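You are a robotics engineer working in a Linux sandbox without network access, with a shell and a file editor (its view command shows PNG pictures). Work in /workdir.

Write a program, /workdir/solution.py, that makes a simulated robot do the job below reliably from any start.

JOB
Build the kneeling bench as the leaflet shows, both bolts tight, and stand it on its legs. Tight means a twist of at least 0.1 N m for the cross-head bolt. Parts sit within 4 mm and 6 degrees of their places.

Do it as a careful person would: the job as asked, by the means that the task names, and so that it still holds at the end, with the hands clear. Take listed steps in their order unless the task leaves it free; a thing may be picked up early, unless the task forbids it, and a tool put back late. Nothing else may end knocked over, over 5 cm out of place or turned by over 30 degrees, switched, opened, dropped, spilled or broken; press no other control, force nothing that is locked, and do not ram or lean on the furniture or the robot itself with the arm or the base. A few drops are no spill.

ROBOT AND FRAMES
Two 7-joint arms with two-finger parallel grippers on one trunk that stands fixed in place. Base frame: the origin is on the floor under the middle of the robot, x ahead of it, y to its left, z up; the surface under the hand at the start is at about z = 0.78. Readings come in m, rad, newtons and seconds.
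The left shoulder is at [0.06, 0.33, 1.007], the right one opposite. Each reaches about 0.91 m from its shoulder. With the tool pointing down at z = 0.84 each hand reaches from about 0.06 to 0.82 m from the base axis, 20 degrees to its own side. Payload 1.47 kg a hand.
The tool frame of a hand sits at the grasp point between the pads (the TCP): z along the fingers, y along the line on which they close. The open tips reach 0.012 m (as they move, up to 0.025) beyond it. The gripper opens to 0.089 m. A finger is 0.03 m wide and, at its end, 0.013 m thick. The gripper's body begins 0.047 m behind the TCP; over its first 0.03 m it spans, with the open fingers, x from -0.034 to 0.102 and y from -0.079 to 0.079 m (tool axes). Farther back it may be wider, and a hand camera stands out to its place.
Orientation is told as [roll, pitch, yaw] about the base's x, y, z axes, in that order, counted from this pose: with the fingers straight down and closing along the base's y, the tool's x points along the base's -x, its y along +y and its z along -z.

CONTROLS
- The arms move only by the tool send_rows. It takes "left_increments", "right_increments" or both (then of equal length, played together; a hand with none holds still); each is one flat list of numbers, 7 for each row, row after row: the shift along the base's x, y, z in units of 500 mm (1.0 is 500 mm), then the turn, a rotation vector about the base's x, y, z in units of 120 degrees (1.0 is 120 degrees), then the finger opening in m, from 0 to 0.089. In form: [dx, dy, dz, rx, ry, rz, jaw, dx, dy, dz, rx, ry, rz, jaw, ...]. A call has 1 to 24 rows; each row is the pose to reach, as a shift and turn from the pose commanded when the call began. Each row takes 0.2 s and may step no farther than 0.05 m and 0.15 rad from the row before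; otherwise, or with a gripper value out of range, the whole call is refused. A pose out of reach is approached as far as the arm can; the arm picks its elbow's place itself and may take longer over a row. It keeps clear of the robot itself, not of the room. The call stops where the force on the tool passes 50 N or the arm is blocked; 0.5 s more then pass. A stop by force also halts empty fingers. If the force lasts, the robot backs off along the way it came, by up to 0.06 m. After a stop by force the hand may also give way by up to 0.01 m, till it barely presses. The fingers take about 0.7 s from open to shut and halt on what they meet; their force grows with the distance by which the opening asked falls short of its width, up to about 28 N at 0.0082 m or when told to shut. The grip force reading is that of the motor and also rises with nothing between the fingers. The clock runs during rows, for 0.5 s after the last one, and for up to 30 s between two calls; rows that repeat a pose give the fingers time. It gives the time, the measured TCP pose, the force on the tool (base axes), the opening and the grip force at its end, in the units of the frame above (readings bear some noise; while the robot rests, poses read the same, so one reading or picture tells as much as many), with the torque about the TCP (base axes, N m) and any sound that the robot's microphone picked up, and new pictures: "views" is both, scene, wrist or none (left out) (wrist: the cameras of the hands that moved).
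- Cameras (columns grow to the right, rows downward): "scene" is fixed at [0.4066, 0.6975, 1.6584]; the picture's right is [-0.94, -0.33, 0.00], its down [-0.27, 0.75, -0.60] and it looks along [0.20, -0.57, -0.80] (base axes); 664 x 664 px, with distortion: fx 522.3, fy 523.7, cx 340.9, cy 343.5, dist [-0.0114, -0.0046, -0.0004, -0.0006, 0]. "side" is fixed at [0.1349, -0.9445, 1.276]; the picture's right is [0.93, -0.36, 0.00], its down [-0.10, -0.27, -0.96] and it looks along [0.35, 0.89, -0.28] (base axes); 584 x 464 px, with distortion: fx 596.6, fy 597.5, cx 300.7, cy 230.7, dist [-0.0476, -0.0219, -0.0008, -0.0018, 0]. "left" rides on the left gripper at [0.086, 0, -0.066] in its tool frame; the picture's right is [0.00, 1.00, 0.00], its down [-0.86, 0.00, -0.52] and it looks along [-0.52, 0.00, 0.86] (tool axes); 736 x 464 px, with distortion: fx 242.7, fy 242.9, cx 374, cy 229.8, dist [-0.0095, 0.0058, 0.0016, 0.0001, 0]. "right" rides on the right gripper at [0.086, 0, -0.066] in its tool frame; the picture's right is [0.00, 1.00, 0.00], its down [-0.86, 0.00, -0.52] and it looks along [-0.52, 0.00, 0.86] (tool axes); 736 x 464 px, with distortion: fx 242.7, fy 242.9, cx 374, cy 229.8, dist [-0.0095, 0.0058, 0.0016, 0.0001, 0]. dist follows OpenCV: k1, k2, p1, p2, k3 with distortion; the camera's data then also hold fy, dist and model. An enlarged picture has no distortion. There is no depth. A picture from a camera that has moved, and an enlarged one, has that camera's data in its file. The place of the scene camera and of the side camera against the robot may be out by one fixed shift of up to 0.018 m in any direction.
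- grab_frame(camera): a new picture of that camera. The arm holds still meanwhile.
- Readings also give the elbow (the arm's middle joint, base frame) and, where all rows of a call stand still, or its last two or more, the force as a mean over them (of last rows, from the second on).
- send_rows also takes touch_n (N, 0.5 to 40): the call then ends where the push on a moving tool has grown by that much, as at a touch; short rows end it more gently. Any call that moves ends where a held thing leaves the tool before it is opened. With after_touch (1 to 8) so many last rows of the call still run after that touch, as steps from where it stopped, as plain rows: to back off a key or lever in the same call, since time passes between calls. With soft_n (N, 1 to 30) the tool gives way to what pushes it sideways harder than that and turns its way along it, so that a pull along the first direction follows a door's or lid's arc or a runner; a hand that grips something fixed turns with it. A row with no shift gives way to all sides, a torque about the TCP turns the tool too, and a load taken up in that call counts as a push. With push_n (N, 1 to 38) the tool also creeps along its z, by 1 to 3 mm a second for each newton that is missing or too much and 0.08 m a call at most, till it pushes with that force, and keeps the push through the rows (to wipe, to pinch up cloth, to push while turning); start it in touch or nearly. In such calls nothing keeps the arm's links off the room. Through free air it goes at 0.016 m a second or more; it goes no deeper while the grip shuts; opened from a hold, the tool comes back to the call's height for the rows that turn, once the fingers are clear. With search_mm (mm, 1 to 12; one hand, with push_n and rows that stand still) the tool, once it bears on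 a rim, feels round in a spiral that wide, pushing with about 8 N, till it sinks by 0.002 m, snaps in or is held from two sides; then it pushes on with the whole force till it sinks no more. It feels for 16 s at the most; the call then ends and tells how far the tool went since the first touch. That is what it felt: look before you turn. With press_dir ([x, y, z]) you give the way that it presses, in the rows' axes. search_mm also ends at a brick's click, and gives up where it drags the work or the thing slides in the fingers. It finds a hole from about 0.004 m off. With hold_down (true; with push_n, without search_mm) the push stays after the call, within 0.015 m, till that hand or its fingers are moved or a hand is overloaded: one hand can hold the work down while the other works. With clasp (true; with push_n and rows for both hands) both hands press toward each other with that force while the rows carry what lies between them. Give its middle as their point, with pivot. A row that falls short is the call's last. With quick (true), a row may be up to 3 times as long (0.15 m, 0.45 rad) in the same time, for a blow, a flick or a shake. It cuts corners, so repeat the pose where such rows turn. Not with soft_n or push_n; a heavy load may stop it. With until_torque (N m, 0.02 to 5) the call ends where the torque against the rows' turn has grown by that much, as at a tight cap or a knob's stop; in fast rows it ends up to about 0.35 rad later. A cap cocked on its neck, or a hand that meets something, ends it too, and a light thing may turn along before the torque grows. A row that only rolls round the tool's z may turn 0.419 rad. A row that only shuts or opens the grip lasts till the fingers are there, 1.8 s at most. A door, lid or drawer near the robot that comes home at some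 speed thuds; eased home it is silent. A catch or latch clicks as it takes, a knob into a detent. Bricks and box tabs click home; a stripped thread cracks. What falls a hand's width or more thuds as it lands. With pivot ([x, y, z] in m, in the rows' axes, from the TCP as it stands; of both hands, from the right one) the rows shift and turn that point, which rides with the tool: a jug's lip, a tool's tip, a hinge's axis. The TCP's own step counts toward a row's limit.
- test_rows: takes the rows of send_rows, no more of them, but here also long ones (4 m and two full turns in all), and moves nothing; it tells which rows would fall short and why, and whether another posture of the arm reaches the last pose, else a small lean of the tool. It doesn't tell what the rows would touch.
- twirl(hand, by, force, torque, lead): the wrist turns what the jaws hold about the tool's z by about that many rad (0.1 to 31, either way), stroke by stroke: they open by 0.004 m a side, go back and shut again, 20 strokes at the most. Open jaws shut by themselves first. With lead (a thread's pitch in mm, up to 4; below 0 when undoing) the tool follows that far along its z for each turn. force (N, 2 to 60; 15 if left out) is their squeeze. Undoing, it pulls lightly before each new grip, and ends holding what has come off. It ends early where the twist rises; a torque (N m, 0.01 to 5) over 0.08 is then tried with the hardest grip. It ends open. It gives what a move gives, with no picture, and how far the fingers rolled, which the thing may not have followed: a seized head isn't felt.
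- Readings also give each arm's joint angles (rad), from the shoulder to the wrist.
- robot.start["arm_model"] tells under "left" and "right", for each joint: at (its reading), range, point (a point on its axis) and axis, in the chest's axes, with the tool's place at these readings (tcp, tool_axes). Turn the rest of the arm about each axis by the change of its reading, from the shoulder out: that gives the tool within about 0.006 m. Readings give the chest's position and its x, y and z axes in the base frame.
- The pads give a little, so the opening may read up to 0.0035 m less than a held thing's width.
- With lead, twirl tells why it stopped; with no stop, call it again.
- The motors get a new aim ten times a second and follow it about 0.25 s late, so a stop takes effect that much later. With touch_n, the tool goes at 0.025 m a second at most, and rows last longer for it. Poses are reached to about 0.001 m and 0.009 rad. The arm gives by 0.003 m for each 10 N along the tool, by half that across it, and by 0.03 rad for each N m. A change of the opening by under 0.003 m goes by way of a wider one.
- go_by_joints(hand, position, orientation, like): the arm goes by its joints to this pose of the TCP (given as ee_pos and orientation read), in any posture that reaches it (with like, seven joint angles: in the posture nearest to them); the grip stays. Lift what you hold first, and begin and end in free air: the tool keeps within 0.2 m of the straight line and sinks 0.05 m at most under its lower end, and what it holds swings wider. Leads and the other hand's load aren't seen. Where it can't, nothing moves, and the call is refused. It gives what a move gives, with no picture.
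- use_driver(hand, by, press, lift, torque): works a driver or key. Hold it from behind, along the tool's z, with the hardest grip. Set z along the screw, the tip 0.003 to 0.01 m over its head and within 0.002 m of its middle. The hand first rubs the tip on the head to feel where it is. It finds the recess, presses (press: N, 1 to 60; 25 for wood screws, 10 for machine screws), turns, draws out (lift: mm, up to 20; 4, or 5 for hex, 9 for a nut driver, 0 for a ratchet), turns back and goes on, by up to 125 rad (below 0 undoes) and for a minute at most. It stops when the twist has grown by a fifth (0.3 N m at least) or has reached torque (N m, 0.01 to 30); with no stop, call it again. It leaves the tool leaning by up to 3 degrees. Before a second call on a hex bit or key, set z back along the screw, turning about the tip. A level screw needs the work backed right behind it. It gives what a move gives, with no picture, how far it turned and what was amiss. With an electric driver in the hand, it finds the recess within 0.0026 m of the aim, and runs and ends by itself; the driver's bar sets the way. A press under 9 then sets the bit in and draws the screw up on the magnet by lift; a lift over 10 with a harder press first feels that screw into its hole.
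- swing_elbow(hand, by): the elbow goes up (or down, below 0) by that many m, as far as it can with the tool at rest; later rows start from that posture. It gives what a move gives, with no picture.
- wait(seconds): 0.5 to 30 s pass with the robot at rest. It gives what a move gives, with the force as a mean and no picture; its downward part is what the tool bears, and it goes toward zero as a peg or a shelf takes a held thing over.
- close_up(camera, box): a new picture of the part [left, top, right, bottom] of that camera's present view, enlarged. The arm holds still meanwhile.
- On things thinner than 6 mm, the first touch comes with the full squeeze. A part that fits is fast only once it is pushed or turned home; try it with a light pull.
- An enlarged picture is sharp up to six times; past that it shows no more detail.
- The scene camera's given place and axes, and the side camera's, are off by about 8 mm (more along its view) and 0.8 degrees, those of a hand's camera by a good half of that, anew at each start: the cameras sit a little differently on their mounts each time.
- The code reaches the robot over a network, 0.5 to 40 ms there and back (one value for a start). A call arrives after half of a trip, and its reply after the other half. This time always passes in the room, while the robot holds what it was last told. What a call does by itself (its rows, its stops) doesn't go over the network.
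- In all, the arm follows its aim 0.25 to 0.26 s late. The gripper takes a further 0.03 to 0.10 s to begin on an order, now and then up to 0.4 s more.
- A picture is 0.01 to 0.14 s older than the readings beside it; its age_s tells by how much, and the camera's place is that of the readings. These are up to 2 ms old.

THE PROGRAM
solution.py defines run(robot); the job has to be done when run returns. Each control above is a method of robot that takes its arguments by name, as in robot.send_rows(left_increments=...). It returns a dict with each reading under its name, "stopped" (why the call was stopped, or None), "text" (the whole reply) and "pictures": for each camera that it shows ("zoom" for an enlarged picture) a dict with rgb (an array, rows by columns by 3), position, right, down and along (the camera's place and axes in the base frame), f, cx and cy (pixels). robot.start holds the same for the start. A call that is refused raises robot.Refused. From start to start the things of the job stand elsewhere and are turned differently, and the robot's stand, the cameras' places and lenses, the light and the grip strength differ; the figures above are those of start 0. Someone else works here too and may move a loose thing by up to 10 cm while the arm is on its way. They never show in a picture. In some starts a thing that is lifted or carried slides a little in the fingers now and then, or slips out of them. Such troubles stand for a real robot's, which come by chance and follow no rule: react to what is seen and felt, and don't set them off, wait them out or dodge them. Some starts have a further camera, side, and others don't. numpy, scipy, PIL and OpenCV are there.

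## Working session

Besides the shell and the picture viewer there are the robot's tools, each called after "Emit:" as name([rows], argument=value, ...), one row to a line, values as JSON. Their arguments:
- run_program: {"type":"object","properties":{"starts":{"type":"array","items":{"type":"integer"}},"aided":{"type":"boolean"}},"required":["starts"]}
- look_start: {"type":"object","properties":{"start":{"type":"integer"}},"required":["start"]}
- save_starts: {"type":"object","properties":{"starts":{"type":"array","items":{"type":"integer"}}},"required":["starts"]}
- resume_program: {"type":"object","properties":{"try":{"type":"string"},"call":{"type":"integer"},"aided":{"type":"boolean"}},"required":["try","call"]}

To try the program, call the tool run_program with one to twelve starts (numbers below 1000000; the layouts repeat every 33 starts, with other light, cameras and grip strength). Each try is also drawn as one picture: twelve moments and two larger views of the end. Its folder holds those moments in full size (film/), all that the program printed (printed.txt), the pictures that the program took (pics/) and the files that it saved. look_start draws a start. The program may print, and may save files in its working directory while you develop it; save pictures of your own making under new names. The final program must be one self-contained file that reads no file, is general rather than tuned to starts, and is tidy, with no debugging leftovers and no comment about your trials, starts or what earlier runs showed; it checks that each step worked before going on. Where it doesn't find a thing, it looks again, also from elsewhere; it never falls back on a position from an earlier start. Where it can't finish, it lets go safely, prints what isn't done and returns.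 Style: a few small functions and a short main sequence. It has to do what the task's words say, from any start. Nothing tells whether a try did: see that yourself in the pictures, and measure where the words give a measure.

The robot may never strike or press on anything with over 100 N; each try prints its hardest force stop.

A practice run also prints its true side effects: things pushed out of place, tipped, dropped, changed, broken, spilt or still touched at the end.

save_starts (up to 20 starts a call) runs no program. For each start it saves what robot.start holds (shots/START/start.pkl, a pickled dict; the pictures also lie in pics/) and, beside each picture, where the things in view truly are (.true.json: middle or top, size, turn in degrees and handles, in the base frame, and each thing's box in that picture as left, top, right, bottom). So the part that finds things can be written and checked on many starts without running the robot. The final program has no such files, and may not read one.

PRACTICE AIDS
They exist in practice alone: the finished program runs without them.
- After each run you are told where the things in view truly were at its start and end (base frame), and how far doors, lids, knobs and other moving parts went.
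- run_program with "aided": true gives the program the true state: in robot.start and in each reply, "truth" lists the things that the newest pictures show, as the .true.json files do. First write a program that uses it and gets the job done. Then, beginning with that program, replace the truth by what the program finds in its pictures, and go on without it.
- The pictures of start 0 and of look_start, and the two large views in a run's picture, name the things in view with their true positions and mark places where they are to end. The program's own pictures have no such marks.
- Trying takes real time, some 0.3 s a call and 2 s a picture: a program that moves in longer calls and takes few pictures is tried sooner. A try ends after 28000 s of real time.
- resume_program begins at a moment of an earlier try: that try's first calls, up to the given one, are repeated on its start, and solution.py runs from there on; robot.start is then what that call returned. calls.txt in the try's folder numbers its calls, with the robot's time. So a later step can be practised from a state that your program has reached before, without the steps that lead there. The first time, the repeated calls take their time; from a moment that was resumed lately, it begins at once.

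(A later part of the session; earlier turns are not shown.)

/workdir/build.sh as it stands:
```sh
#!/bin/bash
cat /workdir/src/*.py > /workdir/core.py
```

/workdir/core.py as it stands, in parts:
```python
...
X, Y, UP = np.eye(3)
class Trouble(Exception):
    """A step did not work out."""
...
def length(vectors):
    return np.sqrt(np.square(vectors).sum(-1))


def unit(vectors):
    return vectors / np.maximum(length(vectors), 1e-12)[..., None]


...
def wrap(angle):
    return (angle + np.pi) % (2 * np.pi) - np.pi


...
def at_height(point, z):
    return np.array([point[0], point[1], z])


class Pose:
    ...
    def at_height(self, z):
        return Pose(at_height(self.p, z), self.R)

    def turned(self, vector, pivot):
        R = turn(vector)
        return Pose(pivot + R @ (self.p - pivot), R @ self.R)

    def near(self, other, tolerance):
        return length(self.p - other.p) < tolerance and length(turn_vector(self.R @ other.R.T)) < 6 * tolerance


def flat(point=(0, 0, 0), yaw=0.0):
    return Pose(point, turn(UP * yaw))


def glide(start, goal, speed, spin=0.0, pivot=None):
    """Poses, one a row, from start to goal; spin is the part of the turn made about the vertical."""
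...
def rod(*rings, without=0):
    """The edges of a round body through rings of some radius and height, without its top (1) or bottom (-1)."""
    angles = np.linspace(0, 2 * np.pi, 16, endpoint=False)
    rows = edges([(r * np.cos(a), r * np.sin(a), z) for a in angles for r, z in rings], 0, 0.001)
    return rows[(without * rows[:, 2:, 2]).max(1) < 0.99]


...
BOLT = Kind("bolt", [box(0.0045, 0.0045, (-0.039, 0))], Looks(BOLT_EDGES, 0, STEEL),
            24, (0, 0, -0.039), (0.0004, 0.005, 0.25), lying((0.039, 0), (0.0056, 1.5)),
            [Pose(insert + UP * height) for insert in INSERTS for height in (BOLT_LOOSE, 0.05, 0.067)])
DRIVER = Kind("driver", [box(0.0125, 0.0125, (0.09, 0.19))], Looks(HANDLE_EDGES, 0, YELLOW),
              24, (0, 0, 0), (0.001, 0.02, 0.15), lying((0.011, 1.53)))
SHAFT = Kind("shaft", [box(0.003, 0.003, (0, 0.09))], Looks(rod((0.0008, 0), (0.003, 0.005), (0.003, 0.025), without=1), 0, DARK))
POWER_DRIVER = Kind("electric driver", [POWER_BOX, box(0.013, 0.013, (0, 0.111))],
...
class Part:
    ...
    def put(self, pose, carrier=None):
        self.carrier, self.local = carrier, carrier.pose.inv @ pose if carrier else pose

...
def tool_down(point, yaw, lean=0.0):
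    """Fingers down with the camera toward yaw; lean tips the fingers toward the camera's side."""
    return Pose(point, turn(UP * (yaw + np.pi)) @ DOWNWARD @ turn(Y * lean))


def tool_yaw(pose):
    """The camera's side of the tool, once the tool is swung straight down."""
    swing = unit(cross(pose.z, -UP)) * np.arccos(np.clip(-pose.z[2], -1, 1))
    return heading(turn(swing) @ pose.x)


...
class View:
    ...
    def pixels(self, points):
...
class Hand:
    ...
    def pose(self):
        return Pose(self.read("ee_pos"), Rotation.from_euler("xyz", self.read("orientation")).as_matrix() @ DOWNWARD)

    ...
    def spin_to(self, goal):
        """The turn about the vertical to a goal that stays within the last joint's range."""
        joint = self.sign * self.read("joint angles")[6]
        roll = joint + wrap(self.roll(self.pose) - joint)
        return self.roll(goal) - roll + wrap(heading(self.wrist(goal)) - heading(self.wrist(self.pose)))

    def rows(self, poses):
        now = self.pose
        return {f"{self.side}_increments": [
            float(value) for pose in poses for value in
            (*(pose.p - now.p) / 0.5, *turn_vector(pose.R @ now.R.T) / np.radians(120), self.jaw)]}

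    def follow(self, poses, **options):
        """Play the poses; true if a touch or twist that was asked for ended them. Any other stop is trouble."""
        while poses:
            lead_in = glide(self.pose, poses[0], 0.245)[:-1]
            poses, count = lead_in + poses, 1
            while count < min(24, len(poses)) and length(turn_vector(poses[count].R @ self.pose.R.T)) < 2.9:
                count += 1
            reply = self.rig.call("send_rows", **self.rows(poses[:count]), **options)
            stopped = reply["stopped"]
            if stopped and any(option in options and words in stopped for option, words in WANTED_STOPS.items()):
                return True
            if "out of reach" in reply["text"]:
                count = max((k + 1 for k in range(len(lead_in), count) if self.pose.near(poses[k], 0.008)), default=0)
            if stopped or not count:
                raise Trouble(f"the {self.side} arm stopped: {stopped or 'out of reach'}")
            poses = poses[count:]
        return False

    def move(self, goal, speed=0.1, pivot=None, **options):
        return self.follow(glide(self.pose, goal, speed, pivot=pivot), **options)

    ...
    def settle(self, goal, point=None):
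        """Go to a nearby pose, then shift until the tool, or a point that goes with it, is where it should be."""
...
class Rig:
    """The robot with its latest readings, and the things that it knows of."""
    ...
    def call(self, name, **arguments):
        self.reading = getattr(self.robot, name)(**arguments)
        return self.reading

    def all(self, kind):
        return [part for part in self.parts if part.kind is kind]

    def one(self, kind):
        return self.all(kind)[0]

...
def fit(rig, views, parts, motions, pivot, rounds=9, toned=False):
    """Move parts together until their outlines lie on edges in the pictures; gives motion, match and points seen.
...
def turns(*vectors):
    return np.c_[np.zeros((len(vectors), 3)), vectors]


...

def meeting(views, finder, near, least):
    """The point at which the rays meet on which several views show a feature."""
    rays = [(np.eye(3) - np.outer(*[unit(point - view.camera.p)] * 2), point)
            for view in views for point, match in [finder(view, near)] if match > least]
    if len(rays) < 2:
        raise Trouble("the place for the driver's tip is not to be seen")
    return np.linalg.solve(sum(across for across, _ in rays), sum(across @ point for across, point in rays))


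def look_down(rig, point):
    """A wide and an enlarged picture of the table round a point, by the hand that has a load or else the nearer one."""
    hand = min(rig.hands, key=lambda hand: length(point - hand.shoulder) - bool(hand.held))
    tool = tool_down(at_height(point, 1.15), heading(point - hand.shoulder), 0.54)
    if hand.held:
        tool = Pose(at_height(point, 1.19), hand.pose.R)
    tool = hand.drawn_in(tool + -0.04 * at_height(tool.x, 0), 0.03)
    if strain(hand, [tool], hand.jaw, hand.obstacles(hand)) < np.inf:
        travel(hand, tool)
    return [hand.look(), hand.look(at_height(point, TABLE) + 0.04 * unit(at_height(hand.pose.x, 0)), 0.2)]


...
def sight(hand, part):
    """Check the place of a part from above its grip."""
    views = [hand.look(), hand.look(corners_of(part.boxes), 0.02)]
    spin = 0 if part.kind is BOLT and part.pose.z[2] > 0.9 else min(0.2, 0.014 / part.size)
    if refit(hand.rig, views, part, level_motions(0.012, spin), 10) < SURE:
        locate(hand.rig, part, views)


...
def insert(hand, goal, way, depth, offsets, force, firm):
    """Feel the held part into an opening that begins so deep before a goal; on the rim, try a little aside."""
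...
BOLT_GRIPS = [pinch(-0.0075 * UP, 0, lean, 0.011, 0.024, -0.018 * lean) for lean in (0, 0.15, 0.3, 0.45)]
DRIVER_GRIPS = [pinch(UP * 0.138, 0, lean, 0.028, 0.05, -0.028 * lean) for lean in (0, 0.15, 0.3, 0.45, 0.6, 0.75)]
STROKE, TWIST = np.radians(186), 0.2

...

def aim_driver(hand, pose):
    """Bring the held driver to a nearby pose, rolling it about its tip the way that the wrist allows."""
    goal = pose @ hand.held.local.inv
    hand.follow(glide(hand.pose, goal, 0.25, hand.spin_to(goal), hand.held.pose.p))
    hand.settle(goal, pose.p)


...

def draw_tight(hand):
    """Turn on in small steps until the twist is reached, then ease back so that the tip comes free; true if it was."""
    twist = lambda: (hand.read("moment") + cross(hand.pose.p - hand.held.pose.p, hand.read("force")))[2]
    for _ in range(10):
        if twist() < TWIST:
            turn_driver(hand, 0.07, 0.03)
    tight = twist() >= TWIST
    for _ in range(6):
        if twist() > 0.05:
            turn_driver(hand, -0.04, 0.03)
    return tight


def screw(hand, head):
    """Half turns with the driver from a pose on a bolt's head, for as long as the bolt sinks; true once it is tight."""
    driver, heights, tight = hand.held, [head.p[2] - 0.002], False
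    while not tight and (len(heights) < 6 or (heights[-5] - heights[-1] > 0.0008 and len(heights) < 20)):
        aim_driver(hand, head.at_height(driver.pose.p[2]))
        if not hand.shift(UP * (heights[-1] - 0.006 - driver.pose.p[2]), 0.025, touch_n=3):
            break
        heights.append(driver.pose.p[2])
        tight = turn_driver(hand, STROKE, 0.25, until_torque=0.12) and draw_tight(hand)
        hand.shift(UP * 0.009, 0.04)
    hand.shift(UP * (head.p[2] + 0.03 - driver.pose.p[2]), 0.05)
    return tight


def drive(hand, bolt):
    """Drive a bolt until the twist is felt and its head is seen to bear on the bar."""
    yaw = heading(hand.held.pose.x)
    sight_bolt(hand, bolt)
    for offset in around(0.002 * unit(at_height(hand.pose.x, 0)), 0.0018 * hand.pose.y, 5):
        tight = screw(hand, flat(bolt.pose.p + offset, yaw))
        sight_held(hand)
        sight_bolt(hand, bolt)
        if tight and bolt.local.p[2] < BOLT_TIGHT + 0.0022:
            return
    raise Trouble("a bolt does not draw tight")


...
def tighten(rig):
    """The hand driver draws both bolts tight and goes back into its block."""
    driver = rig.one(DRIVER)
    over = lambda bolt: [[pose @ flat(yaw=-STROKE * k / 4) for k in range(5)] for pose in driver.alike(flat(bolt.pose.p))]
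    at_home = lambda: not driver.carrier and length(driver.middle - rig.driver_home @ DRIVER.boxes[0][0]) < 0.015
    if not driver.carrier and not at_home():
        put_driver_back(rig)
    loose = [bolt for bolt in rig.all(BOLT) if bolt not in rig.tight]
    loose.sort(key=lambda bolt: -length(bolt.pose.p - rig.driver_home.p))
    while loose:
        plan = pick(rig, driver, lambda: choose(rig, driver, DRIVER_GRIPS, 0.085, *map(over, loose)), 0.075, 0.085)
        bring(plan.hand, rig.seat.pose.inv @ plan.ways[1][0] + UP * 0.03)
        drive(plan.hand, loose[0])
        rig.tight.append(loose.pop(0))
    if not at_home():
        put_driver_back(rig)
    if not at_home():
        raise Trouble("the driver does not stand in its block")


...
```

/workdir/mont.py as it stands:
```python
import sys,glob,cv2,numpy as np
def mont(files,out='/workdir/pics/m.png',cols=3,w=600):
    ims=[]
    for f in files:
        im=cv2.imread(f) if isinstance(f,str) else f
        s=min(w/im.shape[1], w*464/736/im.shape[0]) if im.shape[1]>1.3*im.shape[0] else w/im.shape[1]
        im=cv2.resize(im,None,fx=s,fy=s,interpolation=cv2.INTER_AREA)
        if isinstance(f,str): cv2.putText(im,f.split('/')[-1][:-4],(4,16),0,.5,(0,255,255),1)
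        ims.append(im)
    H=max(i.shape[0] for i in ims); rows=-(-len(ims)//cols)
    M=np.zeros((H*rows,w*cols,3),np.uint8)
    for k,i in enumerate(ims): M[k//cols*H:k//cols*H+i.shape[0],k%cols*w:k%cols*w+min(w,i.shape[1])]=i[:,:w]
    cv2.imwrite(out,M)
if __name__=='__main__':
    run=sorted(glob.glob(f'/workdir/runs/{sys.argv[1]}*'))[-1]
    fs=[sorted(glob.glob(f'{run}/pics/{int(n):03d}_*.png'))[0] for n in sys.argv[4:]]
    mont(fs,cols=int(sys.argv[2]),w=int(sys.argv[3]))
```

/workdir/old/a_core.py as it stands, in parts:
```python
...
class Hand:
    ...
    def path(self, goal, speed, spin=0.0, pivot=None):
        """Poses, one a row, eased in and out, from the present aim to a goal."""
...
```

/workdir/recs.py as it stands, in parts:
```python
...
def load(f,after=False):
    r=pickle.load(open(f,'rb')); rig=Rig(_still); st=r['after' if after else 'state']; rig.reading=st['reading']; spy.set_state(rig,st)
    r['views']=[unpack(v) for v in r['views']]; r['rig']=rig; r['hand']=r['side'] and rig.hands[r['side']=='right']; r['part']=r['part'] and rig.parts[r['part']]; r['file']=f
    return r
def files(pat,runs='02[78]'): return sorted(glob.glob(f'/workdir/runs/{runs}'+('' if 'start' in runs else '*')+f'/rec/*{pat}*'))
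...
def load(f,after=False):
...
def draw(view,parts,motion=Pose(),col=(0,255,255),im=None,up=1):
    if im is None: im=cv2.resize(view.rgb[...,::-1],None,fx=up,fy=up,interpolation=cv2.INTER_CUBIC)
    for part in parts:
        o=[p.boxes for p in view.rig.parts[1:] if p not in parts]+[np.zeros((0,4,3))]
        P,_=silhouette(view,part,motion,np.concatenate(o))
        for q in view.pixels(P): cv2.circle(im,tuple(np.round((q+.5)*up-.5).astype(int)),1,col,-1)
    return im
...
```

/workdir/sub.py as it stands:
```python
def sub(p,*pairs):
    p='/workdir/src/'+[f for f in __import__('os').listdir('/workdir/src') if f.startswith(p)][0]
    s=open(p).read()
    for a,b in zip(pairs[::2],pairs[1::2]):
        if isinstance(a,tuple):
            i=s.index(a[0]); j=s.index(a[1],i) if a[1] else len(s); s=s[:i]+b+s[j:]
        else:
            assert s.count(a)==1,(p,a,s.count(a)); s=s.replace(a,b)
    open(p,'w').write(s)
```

```bash
cd /workdir; grep -n "sight driver\|locate\|PRINT" runs/042_start3/log.txt | head -14 | cut -c1-170; echo; grep "sight driver\|locate\|PRINT\|held driver\|bit driver\|bolt bolt\|STROKE\|torque'.*stopped" runs/042_start73/log.txt | tail -n +6 | sed 's/drv err/ /; s/STROKE//' | cut -c1-215 | head -75
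```

```text
111:260 367.0 #39 sight driver moved 5.3 err [1.5 0.  0. ] yaw -19.9/-20.0 tilt 0.0/1 q [0.55] max 0.55 
112:263 368.7 #40 sight driver moved 0.1 err [1.4 0.1 0. ] yaw -14.0/-20.0 tilt 0.0/1 q [0.56] max 0.56 
113:267 370.9 #41 sight driver moved 0.3 err [ 1.7 -0.2  0. ] yaw -7.8/-20.0 tilt 0.0/1 q [0.54] max 0.54 
114:270 372.7 #42 sight driver moved 0.3 err [ 1.7  0.2 -0. ] yaw -3.7/-20.0 tilt 0.0/1 q [0.55] max 0.55 
115:274 374.9 #43 sight driver moved 0.1 err [ 1.7  0.  -0. ] yaw -13.5/-20.0 tilt 0.0/1 q [0.54] max 0.54 
116:274 374.9 PRINT Trouble with tightening the bolts: the driver does not stay in its place
126:286 389.0 #46 sight driver moved 0.2 err [ 1.6 -0.2 -0. ] yaw -7.1/-20.0 tilt 0.0/1 q [0.54] max 0.54 
127:290 391.3 #47 sight driver moved 0.2 err [ 1.6  0.1 -0. ] yaw -14.1/-20.0 tilt 0.0/1 q [0.54] max 0.54 
128:294 393.4 #48 sight driver moved 0.3 err [ 1.8  0.2 -0. ] yaw -23.8/-20.0 tilt 0.0/1 q [0.54] max 0.54 
129:297 394.7 #49 sight driver moved 0.3 err [ 1.6 -0.  -0. ] yaw -17.0/-20.0 tilt 0.0/1 q [0.55] max 0.55 
130:300 396.5 #50 sight driver moved 0.3 err [ 1.9 -0.  -0. ] yaw -10.3/-20.0 tilt 0.0/1 q [0.55] max 0.55 
131:300 396.5 PRINT Trouble with tightening the bolts: the driver does not stay in its place
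141:312 410.2 #53 sight driver moved 0.2 err [ 1.8 -0.1 -0. ] yaw -4.2/-20.0 tilt 0.0/1 q [0.55] max 0.55 
142:315 412.0 #54 sight driver moved 0.3 err [ 1.6  0.2 -0. ] yaw -15.6/-20.0 tilt 0.0/1 q [0.55] max 0.55 

269 369.6 PRINT Trouble with tightening the bolts: the driver does not stay in its place
281 383.4 #46 sight driver moved 0.2 err [0.6 0.9 0. ] yaw 7.3/15.0 tilt 0.0/1 q [0.51] max 0.51 
285 385.6 #47 sight driver moved 0.4 err [0.7 0.5 0. ] yaw 17.3/15.0 tilt 0.0/1 q [0.5] max 0.5 
289 387.8 #48 sight driver moved 0.4 err [0.7 0.1 0. ] yaw 11.4/15.0 tilt 0.0/1 q [0.51] max 0.51 
292 389.7 #49 sight driver moved 0.3 err [ 0.8  0.3 -0. ] yaw 5.4/15.0 tilt 0.0/1 q [0.51] max 0.51 
295 391.3 #50 sight driver moved 0.1 err [ 0.7  0.3 -0. ] yaw 15.6/15.0 tilt 0.0/1 q [0.51] max 0.51 
295 391.3 PRINT Trouble with tightening the bolts: the driver does not stay in its place
307 405.2 #53 sight driver moved 0.5 err [ 0.6  0.8 -0. ] yaw 8.4/15.0 tilt 0.0/1 q [0.5] max 0.5 
310 407.0 #54 sight driver moved 0.3 err [ 0.7  0.5 -0. ] yaw 17.1/15.0 tilt 0.0/1 q [0.5] max 0.5 
313 408.6 #55 sight driver moved 0.2 err [ 0.5  0.6 -0. ] yaw 11.6/15.0 tilt 0.0/1 q [0.51] max 0.51 
317 410.9 #56 sight driver moved 0.6 err [ 1.   0.3 -0. ] yaw 5.4/15.0 tilt 0.0/1 q [0.52] max 0.52 
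320 412.4 #57 sight driver moved 0.7 err [ 0.5  0.7 -0. ] yaw 22.2/15.0 tilt 0.0/1 q [0.52] max 0.52 
328 422.4 #58 held driver moved 2.8 err [1.7 1.  3.2] yaw 22.3/15.0 tilt 0.2/1 q [0.46, 0.47] max 0.49 
333 430.4 #60 held driver moved 0.0 err [0.5 0.8 2.9] yaw 60.2/53.0 tilt 0.2/1 q [0.5, 0.5] max 0.51 
339 435.6 #61 bit driver moved 12.4 err [0.1 0.9 2.7] yaw 60.2/53.0 tilt 0.1/1 q [0.44] max 0.44 
339 435.6 #62 bolt bolt moved 1.5 err [0.2 0.7 1.5] yaw 89.7/-126.0 tilt 0.0/0 q [] max 0 fitted
345 447.0  3.25 False yaw -126 tip [-1.5 -2.4 -3. ] M [-0.22  0.44  0.01] F [-3.2 -1.7 11.6] bolt [0.445, 0.009, 0.818] 55.0 0   [-1.1 -2.4  2.1] yaw -125.6/-126.0 tilt 0.2/0 jaw 0.0273
353 462.7  3.25 False yaw -126 tip [-1.  -1.7 -3.3] M [-0.18  0.46  0.04] F [-2.6 -2.3 10.8] bolt [0.445, 0.009, 0.818] -40.0 0   [-1.3 -1.6  1.7] yaw -126.0/-126.0 tilt 0.9/1 jaw 0.0271
361 478.6  3.25 False yaw -126 tip [ 0.2 -1.1 -3.7] M [ 0.45  0.41 -0.03] F [-2.6  2.8 10.9] bolt [0.445, 0.009, 0.817] -129.0 0   [-1.3 -1.2  1.4] yaw -125.6/-126.0 tilt 0.5/1 jaw 0.0271
370 494.9  3.25 False yaw -126 tip [ 0.2 -1.  -4.4] M [0.04 0.29 0.  ] F [-1.4  0.4 10.1] bolt [0.445, 0.009, 0.817] 51.0 0   [-1.  -1.8  1.7] yaw -125.6/-126.0 tilt 0.5/1 jaw 0.0271
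379 511.1  3.25 False yaw -126 tip [ 0.1 -1.  -4.9] M [0.11 0.37 0.  ] F [-2.3  1.2 11.2] bolt [0.445, 0.009, 0.817] -39.0 0   [-1.4 -1.4  1.2] yaw -125.7/-126.0 tilt 0.2/1 jaw 0.0271
386 525.9  3.25 False yaw -126 tip [ 0.1 -0.7 -5.6] M [ 0.16  0.41 -0.01] F [-2.7  1.   9.8] bolt [0.446, 0.009, 0.816] 145.0 0   [-1.  -1.6  1.5] yaw -125.9/-126.0 tilt 0.5/1 jaw 0.0271
394 541.8  3.25 False yaw -126 tip [-0.  -0.8 -6.1] M [ 0.13  0.25 -0.04] F [-2.9  1.5 12. ] bolt [0.446, 0.009, 0.816] -40.0 0   [-1.6 -1.2  1. ] yaw -126.2/-126.0 tilt 0.2/1 jaw 0.0271
401 557.1  3.25 False yaw -126 tip [ 0.  -0.7 -6.6] M [0.13 0.25 0.  ] F [-1.9  0.  12.1] bolt [0.446, 0.009, 0.815] 140.0 0   [-1.2 -1.   1.5] yaw -126.4/-126.0 tilt 0.3/1 jaw 0.0271
408 572.3  3.25 False yaw -126 tip [ 0.4 -0.7 -6.9] M [-0.01  0.42 -0.02] F [-2.9  0.3 12. ] bolt [0.446, 0.009, 0.815] -39.0 0   [-1.2 -0.8  1.2] yaw -125.8/-126.0 tilt 0.2/1 jaw 0.0271
415 587.2  3.25 False yaw -126 tip [ 0.6 -0.9 -7.9] M [0.21 0.26 0.02] F [-1.2  0.5 11. ] bolt [0.446, 0.009, 0.814] 140.0 0   [-0.5 -1.9  1.2] yaw -125.8/-126.0 tilt 0.3/1 jaw 0.0271
423 602.9  3.25 False yaw -126 tip [ 0.4 -0.8 -8.1] M [0.19 0.24 0.02] F [-2.   0.6 10.8] bolt [0.446, 0.009, 0.814] -39.0 0   [-1.2 -1.8  1. ] yaw -126.0/-126.0 tilt 0.2/1 jaw 0.0271
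430 617.8  3.25 False yaw -126 tip [ 0.1 -0.6 -8.7] M [ 0.26  0.   -0.01] F [0.4 1.1 9.9] bolt [0.446, 0.009, 0.813] 141.0 0   [-0.8 -1.4  1.4] yaw -125.6/-126.0 tilt 0.3/1 jaw 0.0271
438 633.5  3.25 False yaw -126 tip [ 0.3 -0.5 -9.5] M [0.14 0.23 0.04] F [-1.4  0.  11.3] bolt [0.446, 0.009, 0.813] -33.0 0   [-1.2 -1.1  0.6] yaw -125.7/-126.0 tilt 0.3/1 jaw 0.0271
443 643.6      l {'push_n': 12, 'until_torque': 0.12} [0.4451, 0.0085, 0.9907] F [-0.2, -0.5, 0.2] M [-0.01, -0.04, 0.03] jaw 0.0271 stopped in row 5 (left hand): the torque grew by the amount asked; the commanded p
444 643.6  3.25 True yaw 37 tip [ 0.5 -0.8 -9.6] M [-0.01 -0.04  0.03] F [-0.2 -0.5  0.2] bolt [0.446, 0.009, 0.813] -50.0 0   [1.7 0.9 0.5] yaw 36.8/37.0 tilt 0.1/1 jaw 0.0271
446 645.1  0.07 False yaw 33 tip [ 0.2 -1.  -9.5] M [0.13 0.31 0.08] F [-1.4  1.  10.7] bolt [0.446, 0.009, 0.813] -51.0 0   [1.1 0.6 0.6] yaw 32.8/33.0 tilt 0.4/1 jaw 0.0271
448 646.6  0.07 False yaw 29 tip [ 0.4 -1.2 -9.5] M [0.13 0.23 0.16] F [-0.6  1.3 10.1] bolt [0.446, 0.009, 0.813] -55.0 0   [1.2 0.5 0.6] yaw 29.0/29.0 tilt 0.3/1 jaw 0.0271
450 648.2  0.07 False yaw 25 tip [ 0.4 -1.1 -9.5] M [0.18 0.34 0.2 ] F [-2.6  0.5 13. ] bolt [0.446, 0.009, 0.813] -59.0 0   [1.3 0.6 0.6] yaw 24.9/25.0 tilt 0.4/1 jaw 0.0271
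452 649.7  0.07 False yaw 21 tip [ 0.5 -1.  -9.5] M [0.09 0.28 0.18] F [-1.6  0.6 11.4] bolt [0.446, 0.009, 0.813] -63.0 0   [1.3 0.5 0.6] yaw 21.3/21.0 tilt 0.4/1 jaw 0.0271
454 651.2  0.07 False yaw 17 tip [ 0.5 -1.  -9.5] M [0.22 0.38 0.25] F [-1.2  1.4 12.4] bolt [0.446, 0.009, 0.813] -67.0 0   [1.1 0.4 0.6] yaw 17.2/17.0 tilt 0.3/1 jaw 0.0271
456 652.2  -0.04 False yaw 19 tip [ 0.5 -1.1 -9.5] M [ 0.14  0.28 -0.03] F [-1.2  0.5 10.4] bolt [0.446, 0.009, 0.813] -67.0 0   [1.3 0.3 0.6] yaw 18.8/19.0 tilt 0.4/1 jaw 0.0271
460 654.8 #63 held driver moved 0.9 err [0.8 0.4 1.9] yaw 18.9/19.0 tilt 1.0/1 q [0.49, 0.52] max 0.52 
466 659.4 #64 bit driver moved 13.4 err [0.8 0.3 1.2] yaw 18.9/19.0 tilt 0.5/1 q [0.49] max 0.49 
466 659.4 #65 bolt bolt moved 6.6 err [-1.   0.7 -0.1] yaw 89.7/-67.0 tilt 0.0/0 q [] max 0 fitted
468 659.4 #66 held driver moved 0.8 err [1.5 0.5 1.4] yaw 18.9/19.0 tilt 1.1/1 q [0.48, 0.49] max 0.53 
473 664.9 #68 held driver moved 0.3 err [0.2 1.7 2. ] yaw 75.1/75.0 tilt 0.3/0 q [0.52, 0.53] max 0.54 
479 670.0 #69 bit driver moved 12.5 err [-0.3  0.5  2.3] yaw 75.1/75.0 tilt 0.7/0 q [0.49] max 0.49 
479 670.0 #70 bolt bolt moved 1.8 err [0.4 0.4 1.7] yaw 89.3/168.0 tilt 0.0/0 q [] max 0 fitted
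484 680.0  3.25 False yaw -111 tip [ 0.3 -0.6 -2.9] M [0.12 0.35 0.02] F [-2.3  0.8 10. ] bolt [0.447, 0.179, 0.818] -18.0 0   [ 0.1 -0.1  2.3] yaw -110.9/-111.0 tilt 0.3/0 jaw 0.0271
493 696.6  3.25 False yaw -111 tip [ 0.4 -1.  -3.7] M [0.1  0.17 0.03] F [-2.2  0.8 10.7] bolt [0.447, 0.179, 0.817] 157.0 0   [ 0.6 -0.2  1.5] yaw -111.1/-111.0 tilt 0.3/0 jaw 0.0271
500 711.5  3.25 False yaw -111 tip [ 0.5 -1.2 -4.1] M [-0.1   0.29 -0.03] F [-2.5 -1.2 11.7] bolt [0.448, 0.179, 0.817] -25.0 0   [ 0.1 -0.6  2.1] yaw -111.1/-111.0 tilt 0.2/0 jaw 0.0271
507 726.5  3.25 False yaw -111 tip [ 0.3 -1.2 -4.9] M [0.11 0.26 0.05] F [-1.8  0.2 11.1] bolt [0.448, 0.179, 0.816] 156.0 0   [ 0.1 -0.5  1.3] yaw -110.6/-111.0 tilt 0.4/0 jaw 0.0271
515 742.9  3.25 False yaw -111 tip [ 0.4 -1.4 -5.7] M [0.03 0.53 0.04] F [-2.5  1.4 12.4] bolt [0.448, 0.179, 0.816] -20.0 0   [-0.2 -0.1  1.5] yaw -111.1/-111.0 tilt 0.6/1 jaw 0.0271
519 745.7 #71 held driver moved 0.0 err [-0.4 -1.1  1.4] yaw -111.1/-111.0 tilt 0.5/1 q [0.53, 0.54] max 0.55 
525 751.0 #72 bit driver moved 13.0 err [0.8 0.7 1.6] yaw -111.1/-111.0 tilt 1.0/1 q [0.27] max 0.27 
525 751.0 #73 bolt bolt moved 3.8 err [-0.  -0.1 -0. ] yaw 89.3/-20.0 tilt 0.0/0 q [] max 0 fitted
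531 767.5  3.25 False yaw -111 tip [ 0.2 -0.2 -2.6] M [ 0.33  0.14 -0.03] F [-1.9  1.3  9.2] bolt [0.448, 0.179, 0.815] 155.0 0   [0.3 0.1 0.9] yaw -111.0/-111.0 tilt 0.7/1 jaw 0.0271
538 783.4  3.25 False yaw -111 tip [ 0.  -1.4 -3.2] M [-0.01  0.33  0.01] F [-2.6  0.  12.3] bolt [0.448, 0.179, 0.815] 65.0 0   [ 0.4 -0.1  1.3] yaw -110.9/-111.0 tilt 0.4/0 jaw 0.0271
547 799.8  3.25 False yaw -111 tip [ 0.2 -0.9 -3.6] M [-0.06  0.22  0.  ] F [-2.1 -0.5 10.1] bolt [0.448, 0.179, 0.815] -25.0 0   [ 0.3 -0.5  0.9] yaw -111.0/-111.0 tilt 0.3/0 jaw 0.0271
554 814.9  3.25 False yaw -111 tip [ 0.1 -1.3 -3.8] M [-0.07  0.51  0.  ] F [-2.7 -0.7 11.4] bolt [0.448, 0.179, 0.815] -115.0 0   [ 0.  -0.7  0.7] yaw -111.1/-111.0 tilt 0.4/0 jaw 0.0271
562 830.6  3.25 False yaw -111 tip [-0.  -1.3 -4.7] M [-0.21  0.29  0.01] F [-1.6 -1.9 11.4] bolt [0.448, 0.179, 0.814] 66.0 0   [-0.4 -0.1  0.8] yaw -110.7/-111.0 tilt 0.8/0 jaw 0.0271
569 845.5  3.25 False yaw -111 tip [ 0.  -1.  -5.5] M [-0.06  0.39  0.  ] F [-1.8 -1.2  9.5] bolt [0.448, 0.179, 0.814] -111.0 0   [ 0.1 -0.  -0. ] yaw -110.9/-111.0 tilt 0.7/0 jaw 0.0271
577 861.6  3.25 False yaw -111 tip [ 0.3 -1.2 -6. ] M [-0.25  0.3   0.03] F [-1.8 -1.7 10.4] bolt [0.448, 0.179, 0.813] 65.0 0   [ 0.4 -0.5  0.5] yaw -111.3/-111.0 tilt 0.7/0 jaw 0.0271
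585 877.4  3.25 False yaw -111 tip [ 0.6 -1.1 -6.5] M [-0.2   0.46  0.02] F [-2.9  0.  11.9] bolt [0.448, 0.179, 0.813] -115.0 0   [-0.2 -0.8 -0. ] yaw -111.1/-111.0 tilt 0.2/0 jaw 0.0271
593 893.1  3.25 False yaw -111 tip [ 0.2 -1.3 -6.8] M [-0.19  0.37  0.06] F [-2.9 -1.2 10.9] bolt [0.448, 0.179, 0.812] 165.0 0   [ 0.1 -1.  -0.3] yaw -110.8/-111.0 tilt 0.2/0 jaw 0.0271
599 903.8      l {'push_n': 12, 'until_torque': 0.12} [0.4499, 0.1795, 0.9883] F [0.0, 0.1, 1.2] M [-0.01, 0.07, -0.05] jaw 0.0271 stopped in row 4 (left hand): the torque grew by the amount asked; the commanded pos
600 903.8  3.25 True yaw 59 tip [ 0.5  0.2 -7.1] M [-0.01  0.07 -0.05] F [0.  0.1 1.2] bolt [0.448, 0.179, 0.812] 152.0 0   [-0.1  0.6 -0.6] yaw 59.0/59.0 tilt 0.4/0 jaw 0.0271
602 905.4  0.07 False yaw 55 tip [ 0.9  0.1 -6.8] M [0.05 0.23 0.12] F [-1.   0.3  9.9] bolt [0.448, 0.179, 0.812] 151.0 0   [ 0.5  0.3 -0.3] yaw 55.5/56.0 tilt 0.6/1 jaw 0.0271
604 906.9  0.07 False yaw 52 tip [ 0.9  0.  -6.8] M [0.12 0.29 0.16] F [-0.3  0.5  9.7] bolt [0.448, 0.179, 0.812] 148.0 0   [ 0.5  0.4 -0.3] yaw 51.6/52.0 tilt 0.5/1 jaw 0.0271
606 908.5  0.07 False yaw 48 tip [ 0.9 -0.1 -6.8] M [0.07 0.3  0.19] F [-1.9 -0.3 10. ] bolt [0.448, 0.179, 0.812] 144.0 0   [ 0.5  0.1 -0.3] yaw 47.7/48.0 tilt 0.6/1 jaw 0.0271
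608 910.0  0.07 False yaw 44 tip [ 1.2 -0.1 -6.8] M [0.2  0.25 0.18] F [-1.9  1.1 12.3] bolt [0.448, 0.179, 0.812] 140.0 0   [ 0.5  0.1 -0.3] yaw 43.8/44.0 tilt 0.5/1 jaw 0.0271
610 911.6  0.07 False yaw 40 tip [ 1.  -0.3 -6.8] M [0.   0.19 0.22] F [-1.6  1.2  9.4] bolt [0.448, 0.179, 0.812] 136.0 0   [ 0.4 -0.  -0.3] yaw 39.7/40.0 tilt 0.5/1 jaw 0.0271
612 912.5  -0.04 False yaw 41 tip [ 1.2  0.2 -7. ] M [ 0.09  0.21 -0.02] F [-0.6  0.7 12.3] bolt [0.448, 0.179, 0.812] 136.0 0   [ 0.4  0.3 -0.5] yaw 41.4/42.0 tilt 0.5/1 jaw 0.0271
616 915.3 #74 held driver moved 0.0 err [ 0.1  0.2 -0.5] yaw 41.5/42.0 tilt 0.5/1 q [0.51, 0.52] max 0.53 
622 921.2 #75 bit driver moved 12.2 err [ 0.1 -0.1 -0.4] yaw 41.5/42.0 tilt 0.8/1 q [0.54] max 0.54 
622 921.2 #76 bolt bolt moved 2.0 err [ 0.5 -0.3  2. ] yaw 89.3/136.0 tilt 0.0/0 q [] max 0 fitted
624 921.2 #77 held driver moved 1.9 err [1.  0.7 1.1] yaw 41.5/42.0 tilt 1.3/1 q [0.48, 0.47] max 0.51 
629 929.8 #78 held driver moved 0.0 err [1.  0.4 1.4] yaw 13.8/14.0 tilt 0.2/1 q [0.51, 0.52] max 0.52 
635 934.6 #79 bit driver moved 13.1 err [-1.  -0.4  1.5] yaw 14.0/14.0 tilt 1.7/1 q [0.37] max 0.37 
```

```bash
cd /workdir && cat > solution.py <<'E'
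import sys; sys.path.insert(0,'/workdir')
from core import *
def run(robot):
    rig=Rig(robot); h=rig.hands[0]; out=[]
    h.move(tool_down([.42,.25,1.05],0))
    for tilt,shift in ((0,0),(.01,0),(.02,0),(.05,0),(.1,0),(.3,0),(0,.0005),(0,.001),(0,.002),(0,.005),(0,.02)):
        P=h.pose; ax=unit(P.z+tilt*P.x)
        try:
            rig.call('send_rows',**h.rows([P.turned(ax*.38,P.p)+X*shift])); out.append(f'{tilt},{shift}:ok'); h.move(P)
        except robot.Refused as e: out.append(f'{tilt},{shift}:no')
    print(*out)
    h.move(tool_down([.42,.25,1.05],1.4)); P=h.pose
    for n,top in ((12,3.1),(12,3.1416),(12,3.3)):
        t=rig.reading['time_s']
        try:
            rig.call('send_rows',**h.rows([P.turned(P.z*top*(k+1)/n,P.p) for k in range(n)])); print(top,'ok',round(rig.reading['time_s']-t,1),round(wrap(tool_yaw(h.pose)-tool_yaw(P)+top),3))
            h.follow(glide(h.pose,P,.25,h.spin_to(P)))
        except robot.Refused as e: print(top,e)
E
```

```text
(no output)
```

Emit:
run_program(starts=[3], aided=true)

```text
start 3: the program crashed; ended at 5 s after 2 calls; force stops 0; side effects: none; picture: runs/043_start3/film.png
truly, at the start (base frame, m): bench seat middle [0.392, 0.019, 0.79], turned 92.0 degrees; bench leg middle [0.587, 0.192, 0.881], turned -93.0 degrees; bench leg middle [0.584, 0.122, 0.881], turned 87.0 degrees; locking bar middle [0.615, 0.284, 0.789], turned -2.0 degrees; cross-head bolt middle [0.72, 0.086, 0.799], turned 125.0 degrees; cross-head bolt middle [0.722, 0.387, 0.799], turned 30.0 degrees; electric cross screwdriver middle [0.432, 0.449, 0.939], turned -20.0 degrees; way bar (green end pushed in: it drives in; red: o middle [0.43, 0.445, 0.888], slid to 0.005 (shut -0.005, open 0.005);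 cross screwdriver middle [0.51, 0.421, 0.881], turned -20.0 degrees; electric cross screwdriver shaft middle [0.432, 0.45, 0.835], turned to 0.0 degrees (shut 0.0, open 360.0); tool block middle [0.472, 0.435, 0.815], turned -20.0 degrees
truly, at the end (base frame, m): bench seat middle [0.392, 0.019, 0.79], turned 92.0 degrees; bench leg middle [0.587, 0.192, 0.881], turned -93.0 degrees; bench leg middle [0.584, 0.122, 0.881], turned 87.0 degrees; locking bar middle [0.615, 0.284, 0.789], turned -2.0 degrees; cross-head bolt middle [0.72, 0.086, 0.799], turned 125.0 degrees; cross-head bolt middle [0.722, 0.387, 0.799], turned 30.0 degrees; electric cross screwdriver middle [0.432, 0.449, 0.939], turned -20.0 degrees; way bar (green end pushed in: it drives in; red: o middle [0.43, 0.445, 0.888], slid to 0.005 (shut -0.005, open 0.005); cross screwdriver middle [0.51, 0.421, 0.881], turned -20.0 degrees; electric cross screwdriver shaft middle [0.432, 0.45, 0.835], turned to 0.0 degrees (shut 0.0, open 360.0); tool block middle [0.472, 0.435, 0.815], turned -20.0 degrees
truly, parts that move: way bar (green end pushed in: it drives in; red: o slides from -5 (shut) to 5 (open) mm: 5 at the start, 5 to 5 on the way, 5 at the end; electric cross screwdriver shaft turns from 0 (shut) to 360 (open) degrees: 0 at the start, 0 to 0 on the way, 0 at the end
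Traceback (most recent call last):
  File "solution.py", line 5, in run
    h.move(tool_down([.42,.25,1.05],0))
    ~~~~~~^^^^^^^^^^^^^^^^^^^^^^^^^^^^^
  File "/workdir/core.py", line 463, in move
    return self.follow(glide(self.pose, goal, speed, pivot=pivot), **options)
           ~~~~~~~~~~~^^^^^^^^^^^^^^^^^^^^^^^^^^^^^^^^^^^^^^^^^^^^^^^^^^^^^^^
  File "/workdir/core.py", line 458, in follow
    raise Trouble(f"the {self.side} arm stopped: {stopped or 'out of reach'}")
core.Trouble: the left arm stopped: out of reach
```

```bash
cd /workdir && sed -i 's/h.move(tool_down(\[.42,.25,1.05\],0))/G=tool_down([.42,.25,1.05],0); h.follow(glide(h.pose,G,.2,h.spin_to(G)))/' solution.py
```

```text
(no output)
```

Emit:
run_program(starts=[85], aided=true)

```text
start 85: the program ran to its end; ended at 58 s after 31 calls; force stops 0; side effects: none; picture: runs/044_start85/film.png
truly, at the start (base frame, m): bench seat middle [0.461, -0.333, 0.79], turned -138.0 degrees; bench leg middle [0.702, -0.371, 0.881], turned -134.0 degrees; bench leg middle [0.653, -0.421, 0.881], turned 46.0 degrees; locking bar middle [0.776, -0.216, 0.789], turned -42.0 degrees; cross-head bolt middle [0.719, -0.24, 0.799], turned 141.0 degrees; cross-head bolt middle [0.692, -0.261, 0.799], turned 35.0 degrees; leg holder middle [0.66, -0.414, 0.795], turned -134.0 degrees; flaxseed eye pillow middle [0.319, -0.778, 0.792]; rolled green yoga mat middle [0.663, -0.787, 0.841]
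truly, at the end (base frame, m): bench seat middle [0.461, -0.333, 0.79], turned -138.0 degrees; bench leg middle [0.702, -0.371, 0.881], turned -134.0 degrees; bench leg middle [0.653, -0.421, 0.881], turned 46.0 degrees; locking bar middle [0.776, -0.216, 0.789], turned -42.0 degrees; cross-head bolt middle [0.719, -0.24, 0.799], turned 141.0 degrees; cross-head bolt middle [0.692, -0.261, 0.799], turned 35.0 degrees; leg holder middle [0.66, -0.414, 0.795], turned -134.0 degrees; flaxseed eye pillow middle [0.319, -0.778, 0.792]; rolled green yoga mat middle [0.663, -0.787, 0.841]
0,0:ok 0.01,0:ok 0.02,0:ok 0.05,0:ok 0.1,0:ok 0.3,0:no 0,0.0005:ok 0,0.001:ok 0,0.002:ok 0,0.005:no 0,0.02:no
3.1 ok 3.0 -0.009
3.1416 ok 2.9 0.0
3.3 ok 3.0 -0.004
```

```bash
cd /workdir && cat > t_x.py <<'E'
from recs import *
from mont import mont
ims=[]
for n,k in (('058',0),('058',1),('066',0),('061',2),('072',2),('079',2)):
    r=load(files(n+'_*','042_start73')[0],True); rig=r['rig']; v=r['views'][k]; d=rig.one(DRIVER)
    v.rgb=np.uint8(255*(v.rgb/255.)**.6); up=3 if k==0 else 1.5
    im=draw(v,[d,rig.one(SHAFT)],up=up,col=(255,0,0)); 
    q=v.pixels(d.pose@np.array([[0,0,0],[0,0,.19 if k==0 else .1]])).mean(0)*up
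    ims.append(cv2.getRectSubPix(im,(300,760),tuple(q)))
cv2.imwrite('pics/m.png',np.hstack(ims))
E
OMP_NUM_THREADS=1 python t_x.py
```

```text
(no output)
```

View /workdir/pics/m.png

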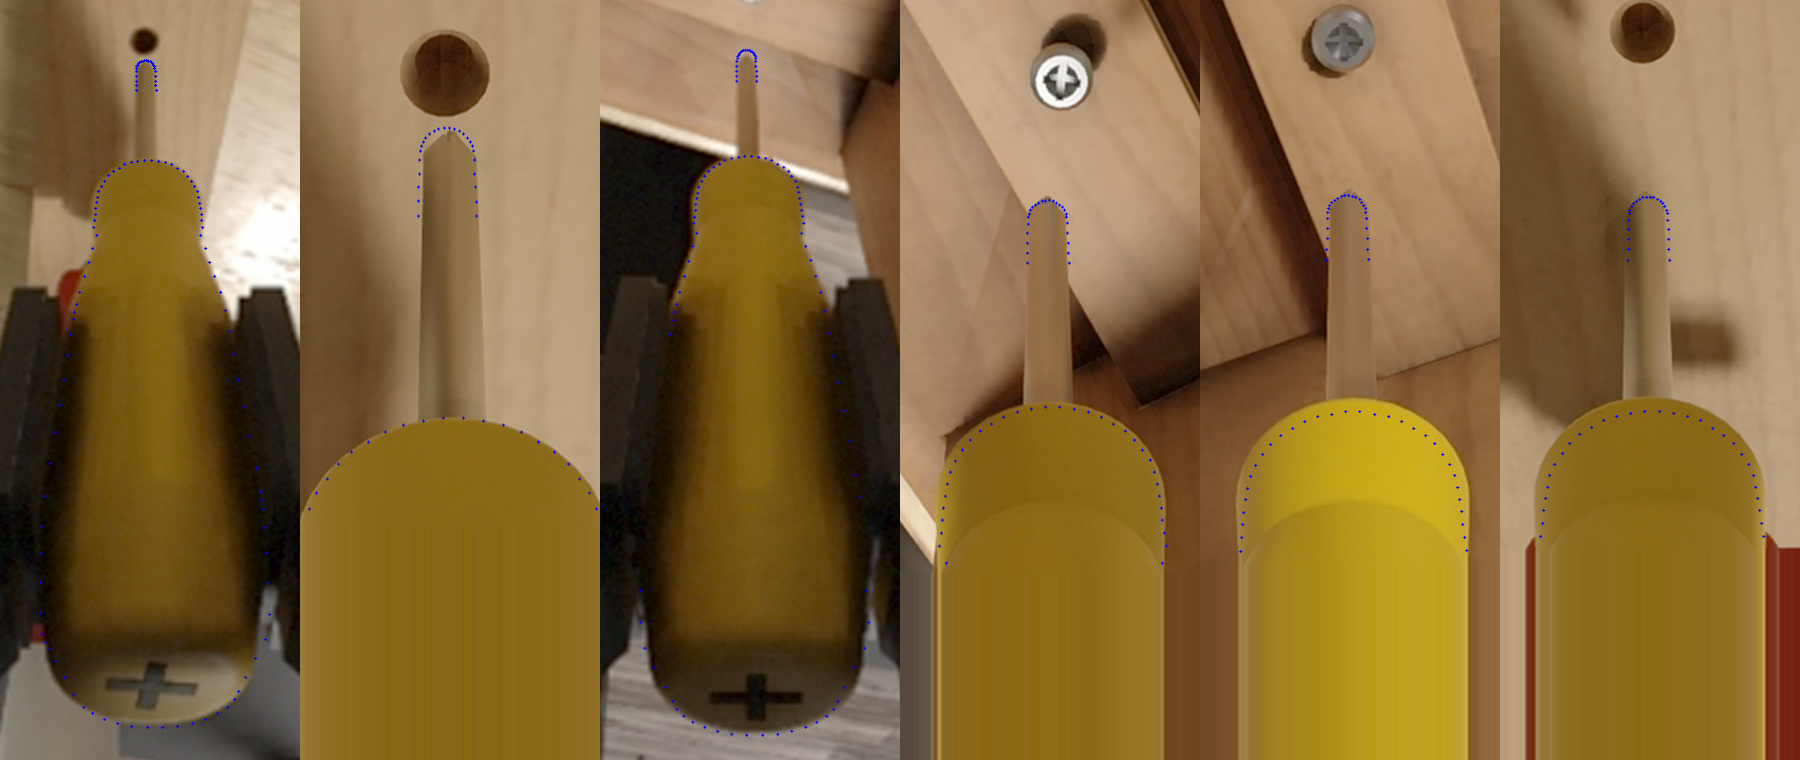

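```bash
cd /workdir && python - <<'E'
from sub import sub
sub('b','rod((0.0008, 0), (0.003, 0.005), (0.003, 0.025), without=1)','rod((0.0006, 0), (0.0028, 0.01), (0.0028, 0.025), without=1)')
sub('c',('            poses, count = lead_in + poses, 1','            reply ='),'''            poses = lead_in + poses
            count = min(24, len(poses))
''')
sub('f','spin = 0 if part.kind is BOLT and part.pose.z[2] > 0.9 else','spin = 0 if part.kind.turns > 4 and part.pose.z[2] > 0.9 else',
('def meeting','def look_down'),'''def meeting(views, finder, near, least):
    """The point, close to another, at which the rays meet on which several views show a feature."""
    rays = [(np.eye(3) - np.outer(*[unit(point - view.camera.p)] * 2), point)
            for view in views for point, match in [finder(view, near)] if match > least]
    if len(rays) > 1:
        point = np.linalg.solve(sum(across for across, _ in rays), sum(across @ point for across, point in rays))
        if abs(point[2] - near[2]) < 0.015:
            return point
    raise Trouble("the place for the driver's tip is not to be seen")


''')
sub('g','(0, 0.15, 0.3, 0.45, 0.6, 0.75)]','(0, 0.15, 0.3, 0.45, 0.6)]','STROKE, TWIST = np.radians(186), 0.2','TWIST = 0.2',
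'flat(yaw=-STROKE * k / 4)','flat(yaw=-k * np.pi / 4)',
('def aim_driver','def draw_tight'),'''def rolling(hand, goal, spin):
    """Poses that roll the held driver about its tip; a tool that only rolls may take longer steps."""
    poses = glide(hand.pose, goal, 0.25, spin, hand.held.pose.p)
    only_rolls = all(length(a.p - b.p) < 0.0008 and length(a.z - b.z) < 0.01 for a, b in zip(poses, poses[1:]))
    return poses[::-2][::-1] if only_rolls else poses


def turn_driver(hand, angle, **options):
    """Press the held driver down and turn it clockwise."""
    poses = rolling(hand, hand.pose.turned(-UP * angle, hand.held.pose.p), -angle)
    return hand.follow(poses[:1] + poses + poses[-1:], push_n=12, press_dir=list(-UP), **options)


''',
'turn_driver(hand, 0.07, 0.03)','turn_driver(hand, 0.07)','turn_driver(hand, -0.04, 0.03)','turn_driver(hand, -0.04)',
('def screw','def drive'),'''def screw(hand, head):
    """Half turns with the driver from a pose on a bolt's head, for as long as the bolt sinks; true once it is tight."""
    driver, heights, tight = hand.held, [head.p[2] - 0.003], False
    while not tight and (len(heights) < 6 or (heights[-5] - heights[-1] > 0.0007 and len(heights) < 20)):
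        above = head.at_height(driver.pose.p[2]) @ driver.local.inv
        hand.follow(rolling(hand, above, hand.spin_to(above)))
        hand.settle(above, above @ driver.local.p)
        if not hand.shift(UP * (heights[-1] - 0.005 - driver.pose.p[2]), 0.025, touch_n=3):
            break
        tight = turn_driver(hand, np.pi, until_torque=0.12) and draw_tight(hand)
        heights.append(driver.pose.p[2])
        hand.shift(UP * 0.011, 0.06)
    hand.shift(UP * (head.p[2] + 0.03 - driver.pose.p[2]), 0.05)
    return tight


''')
E
./build.sh; cat > t_x.py <<'E'
from recs import *
from mont import mont
import copy
ims=[]
for f in files('bit','042_start73'):
    r=load(f); rig=r['rig']; d=rig.one(DRIVER); h=r['hand']; V=r['views']; rig.reading=load(f,True)['rig'].reading; tool=h.pose
    b=copy.copy(V[-1]); b.colours=np.median([v.colours for v in V],axis=0); b.rgb=np.uint8(255*(np.clip(np.exp(b.colours)-6,0,255)/255.)**.6)
    for step in (0,1):
        if step:
            m,q,n=fit(rig,[b],rig.all(SHAFT),turns(tool.y*.05,tool.x*.02),tool.p,toned=True); t0=d.pose.p; d.put(m@d.pose,h); print(round(q,2),n,(d.pose.p-t0)@tool.R*1000)
        im=draw(b,[d,rig.one(SHAFT)],up=2,col=(255,0,0))
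        if not step: c=b.pixels(d.pose@np.array([[0,0,0],[0,0,.08]])).mean(0)*2
        ims.append(cv2.getRectSubPix(im,(140,400),tuple(c)))
cv2.imwrite('pics/m.png',np.vstack([np.hstack(ims[::2]),np.hstack(ims[1::2])]))
E
OMP_NUM_THREADS=1 python t_x.py
```

```text
0.48 28 [ 0.84 -0.05 -0.01]
0.49 28 [-0.94 -0.55  0.01]
0.49 27 [-0.53 -0.    0.01]
0.31 28 [-0.33  0.   -0.  ]
0.55 28 [-0.5  -0.26 -0.01]
0.43 28 [-2.84  0.57 -0.01]
```

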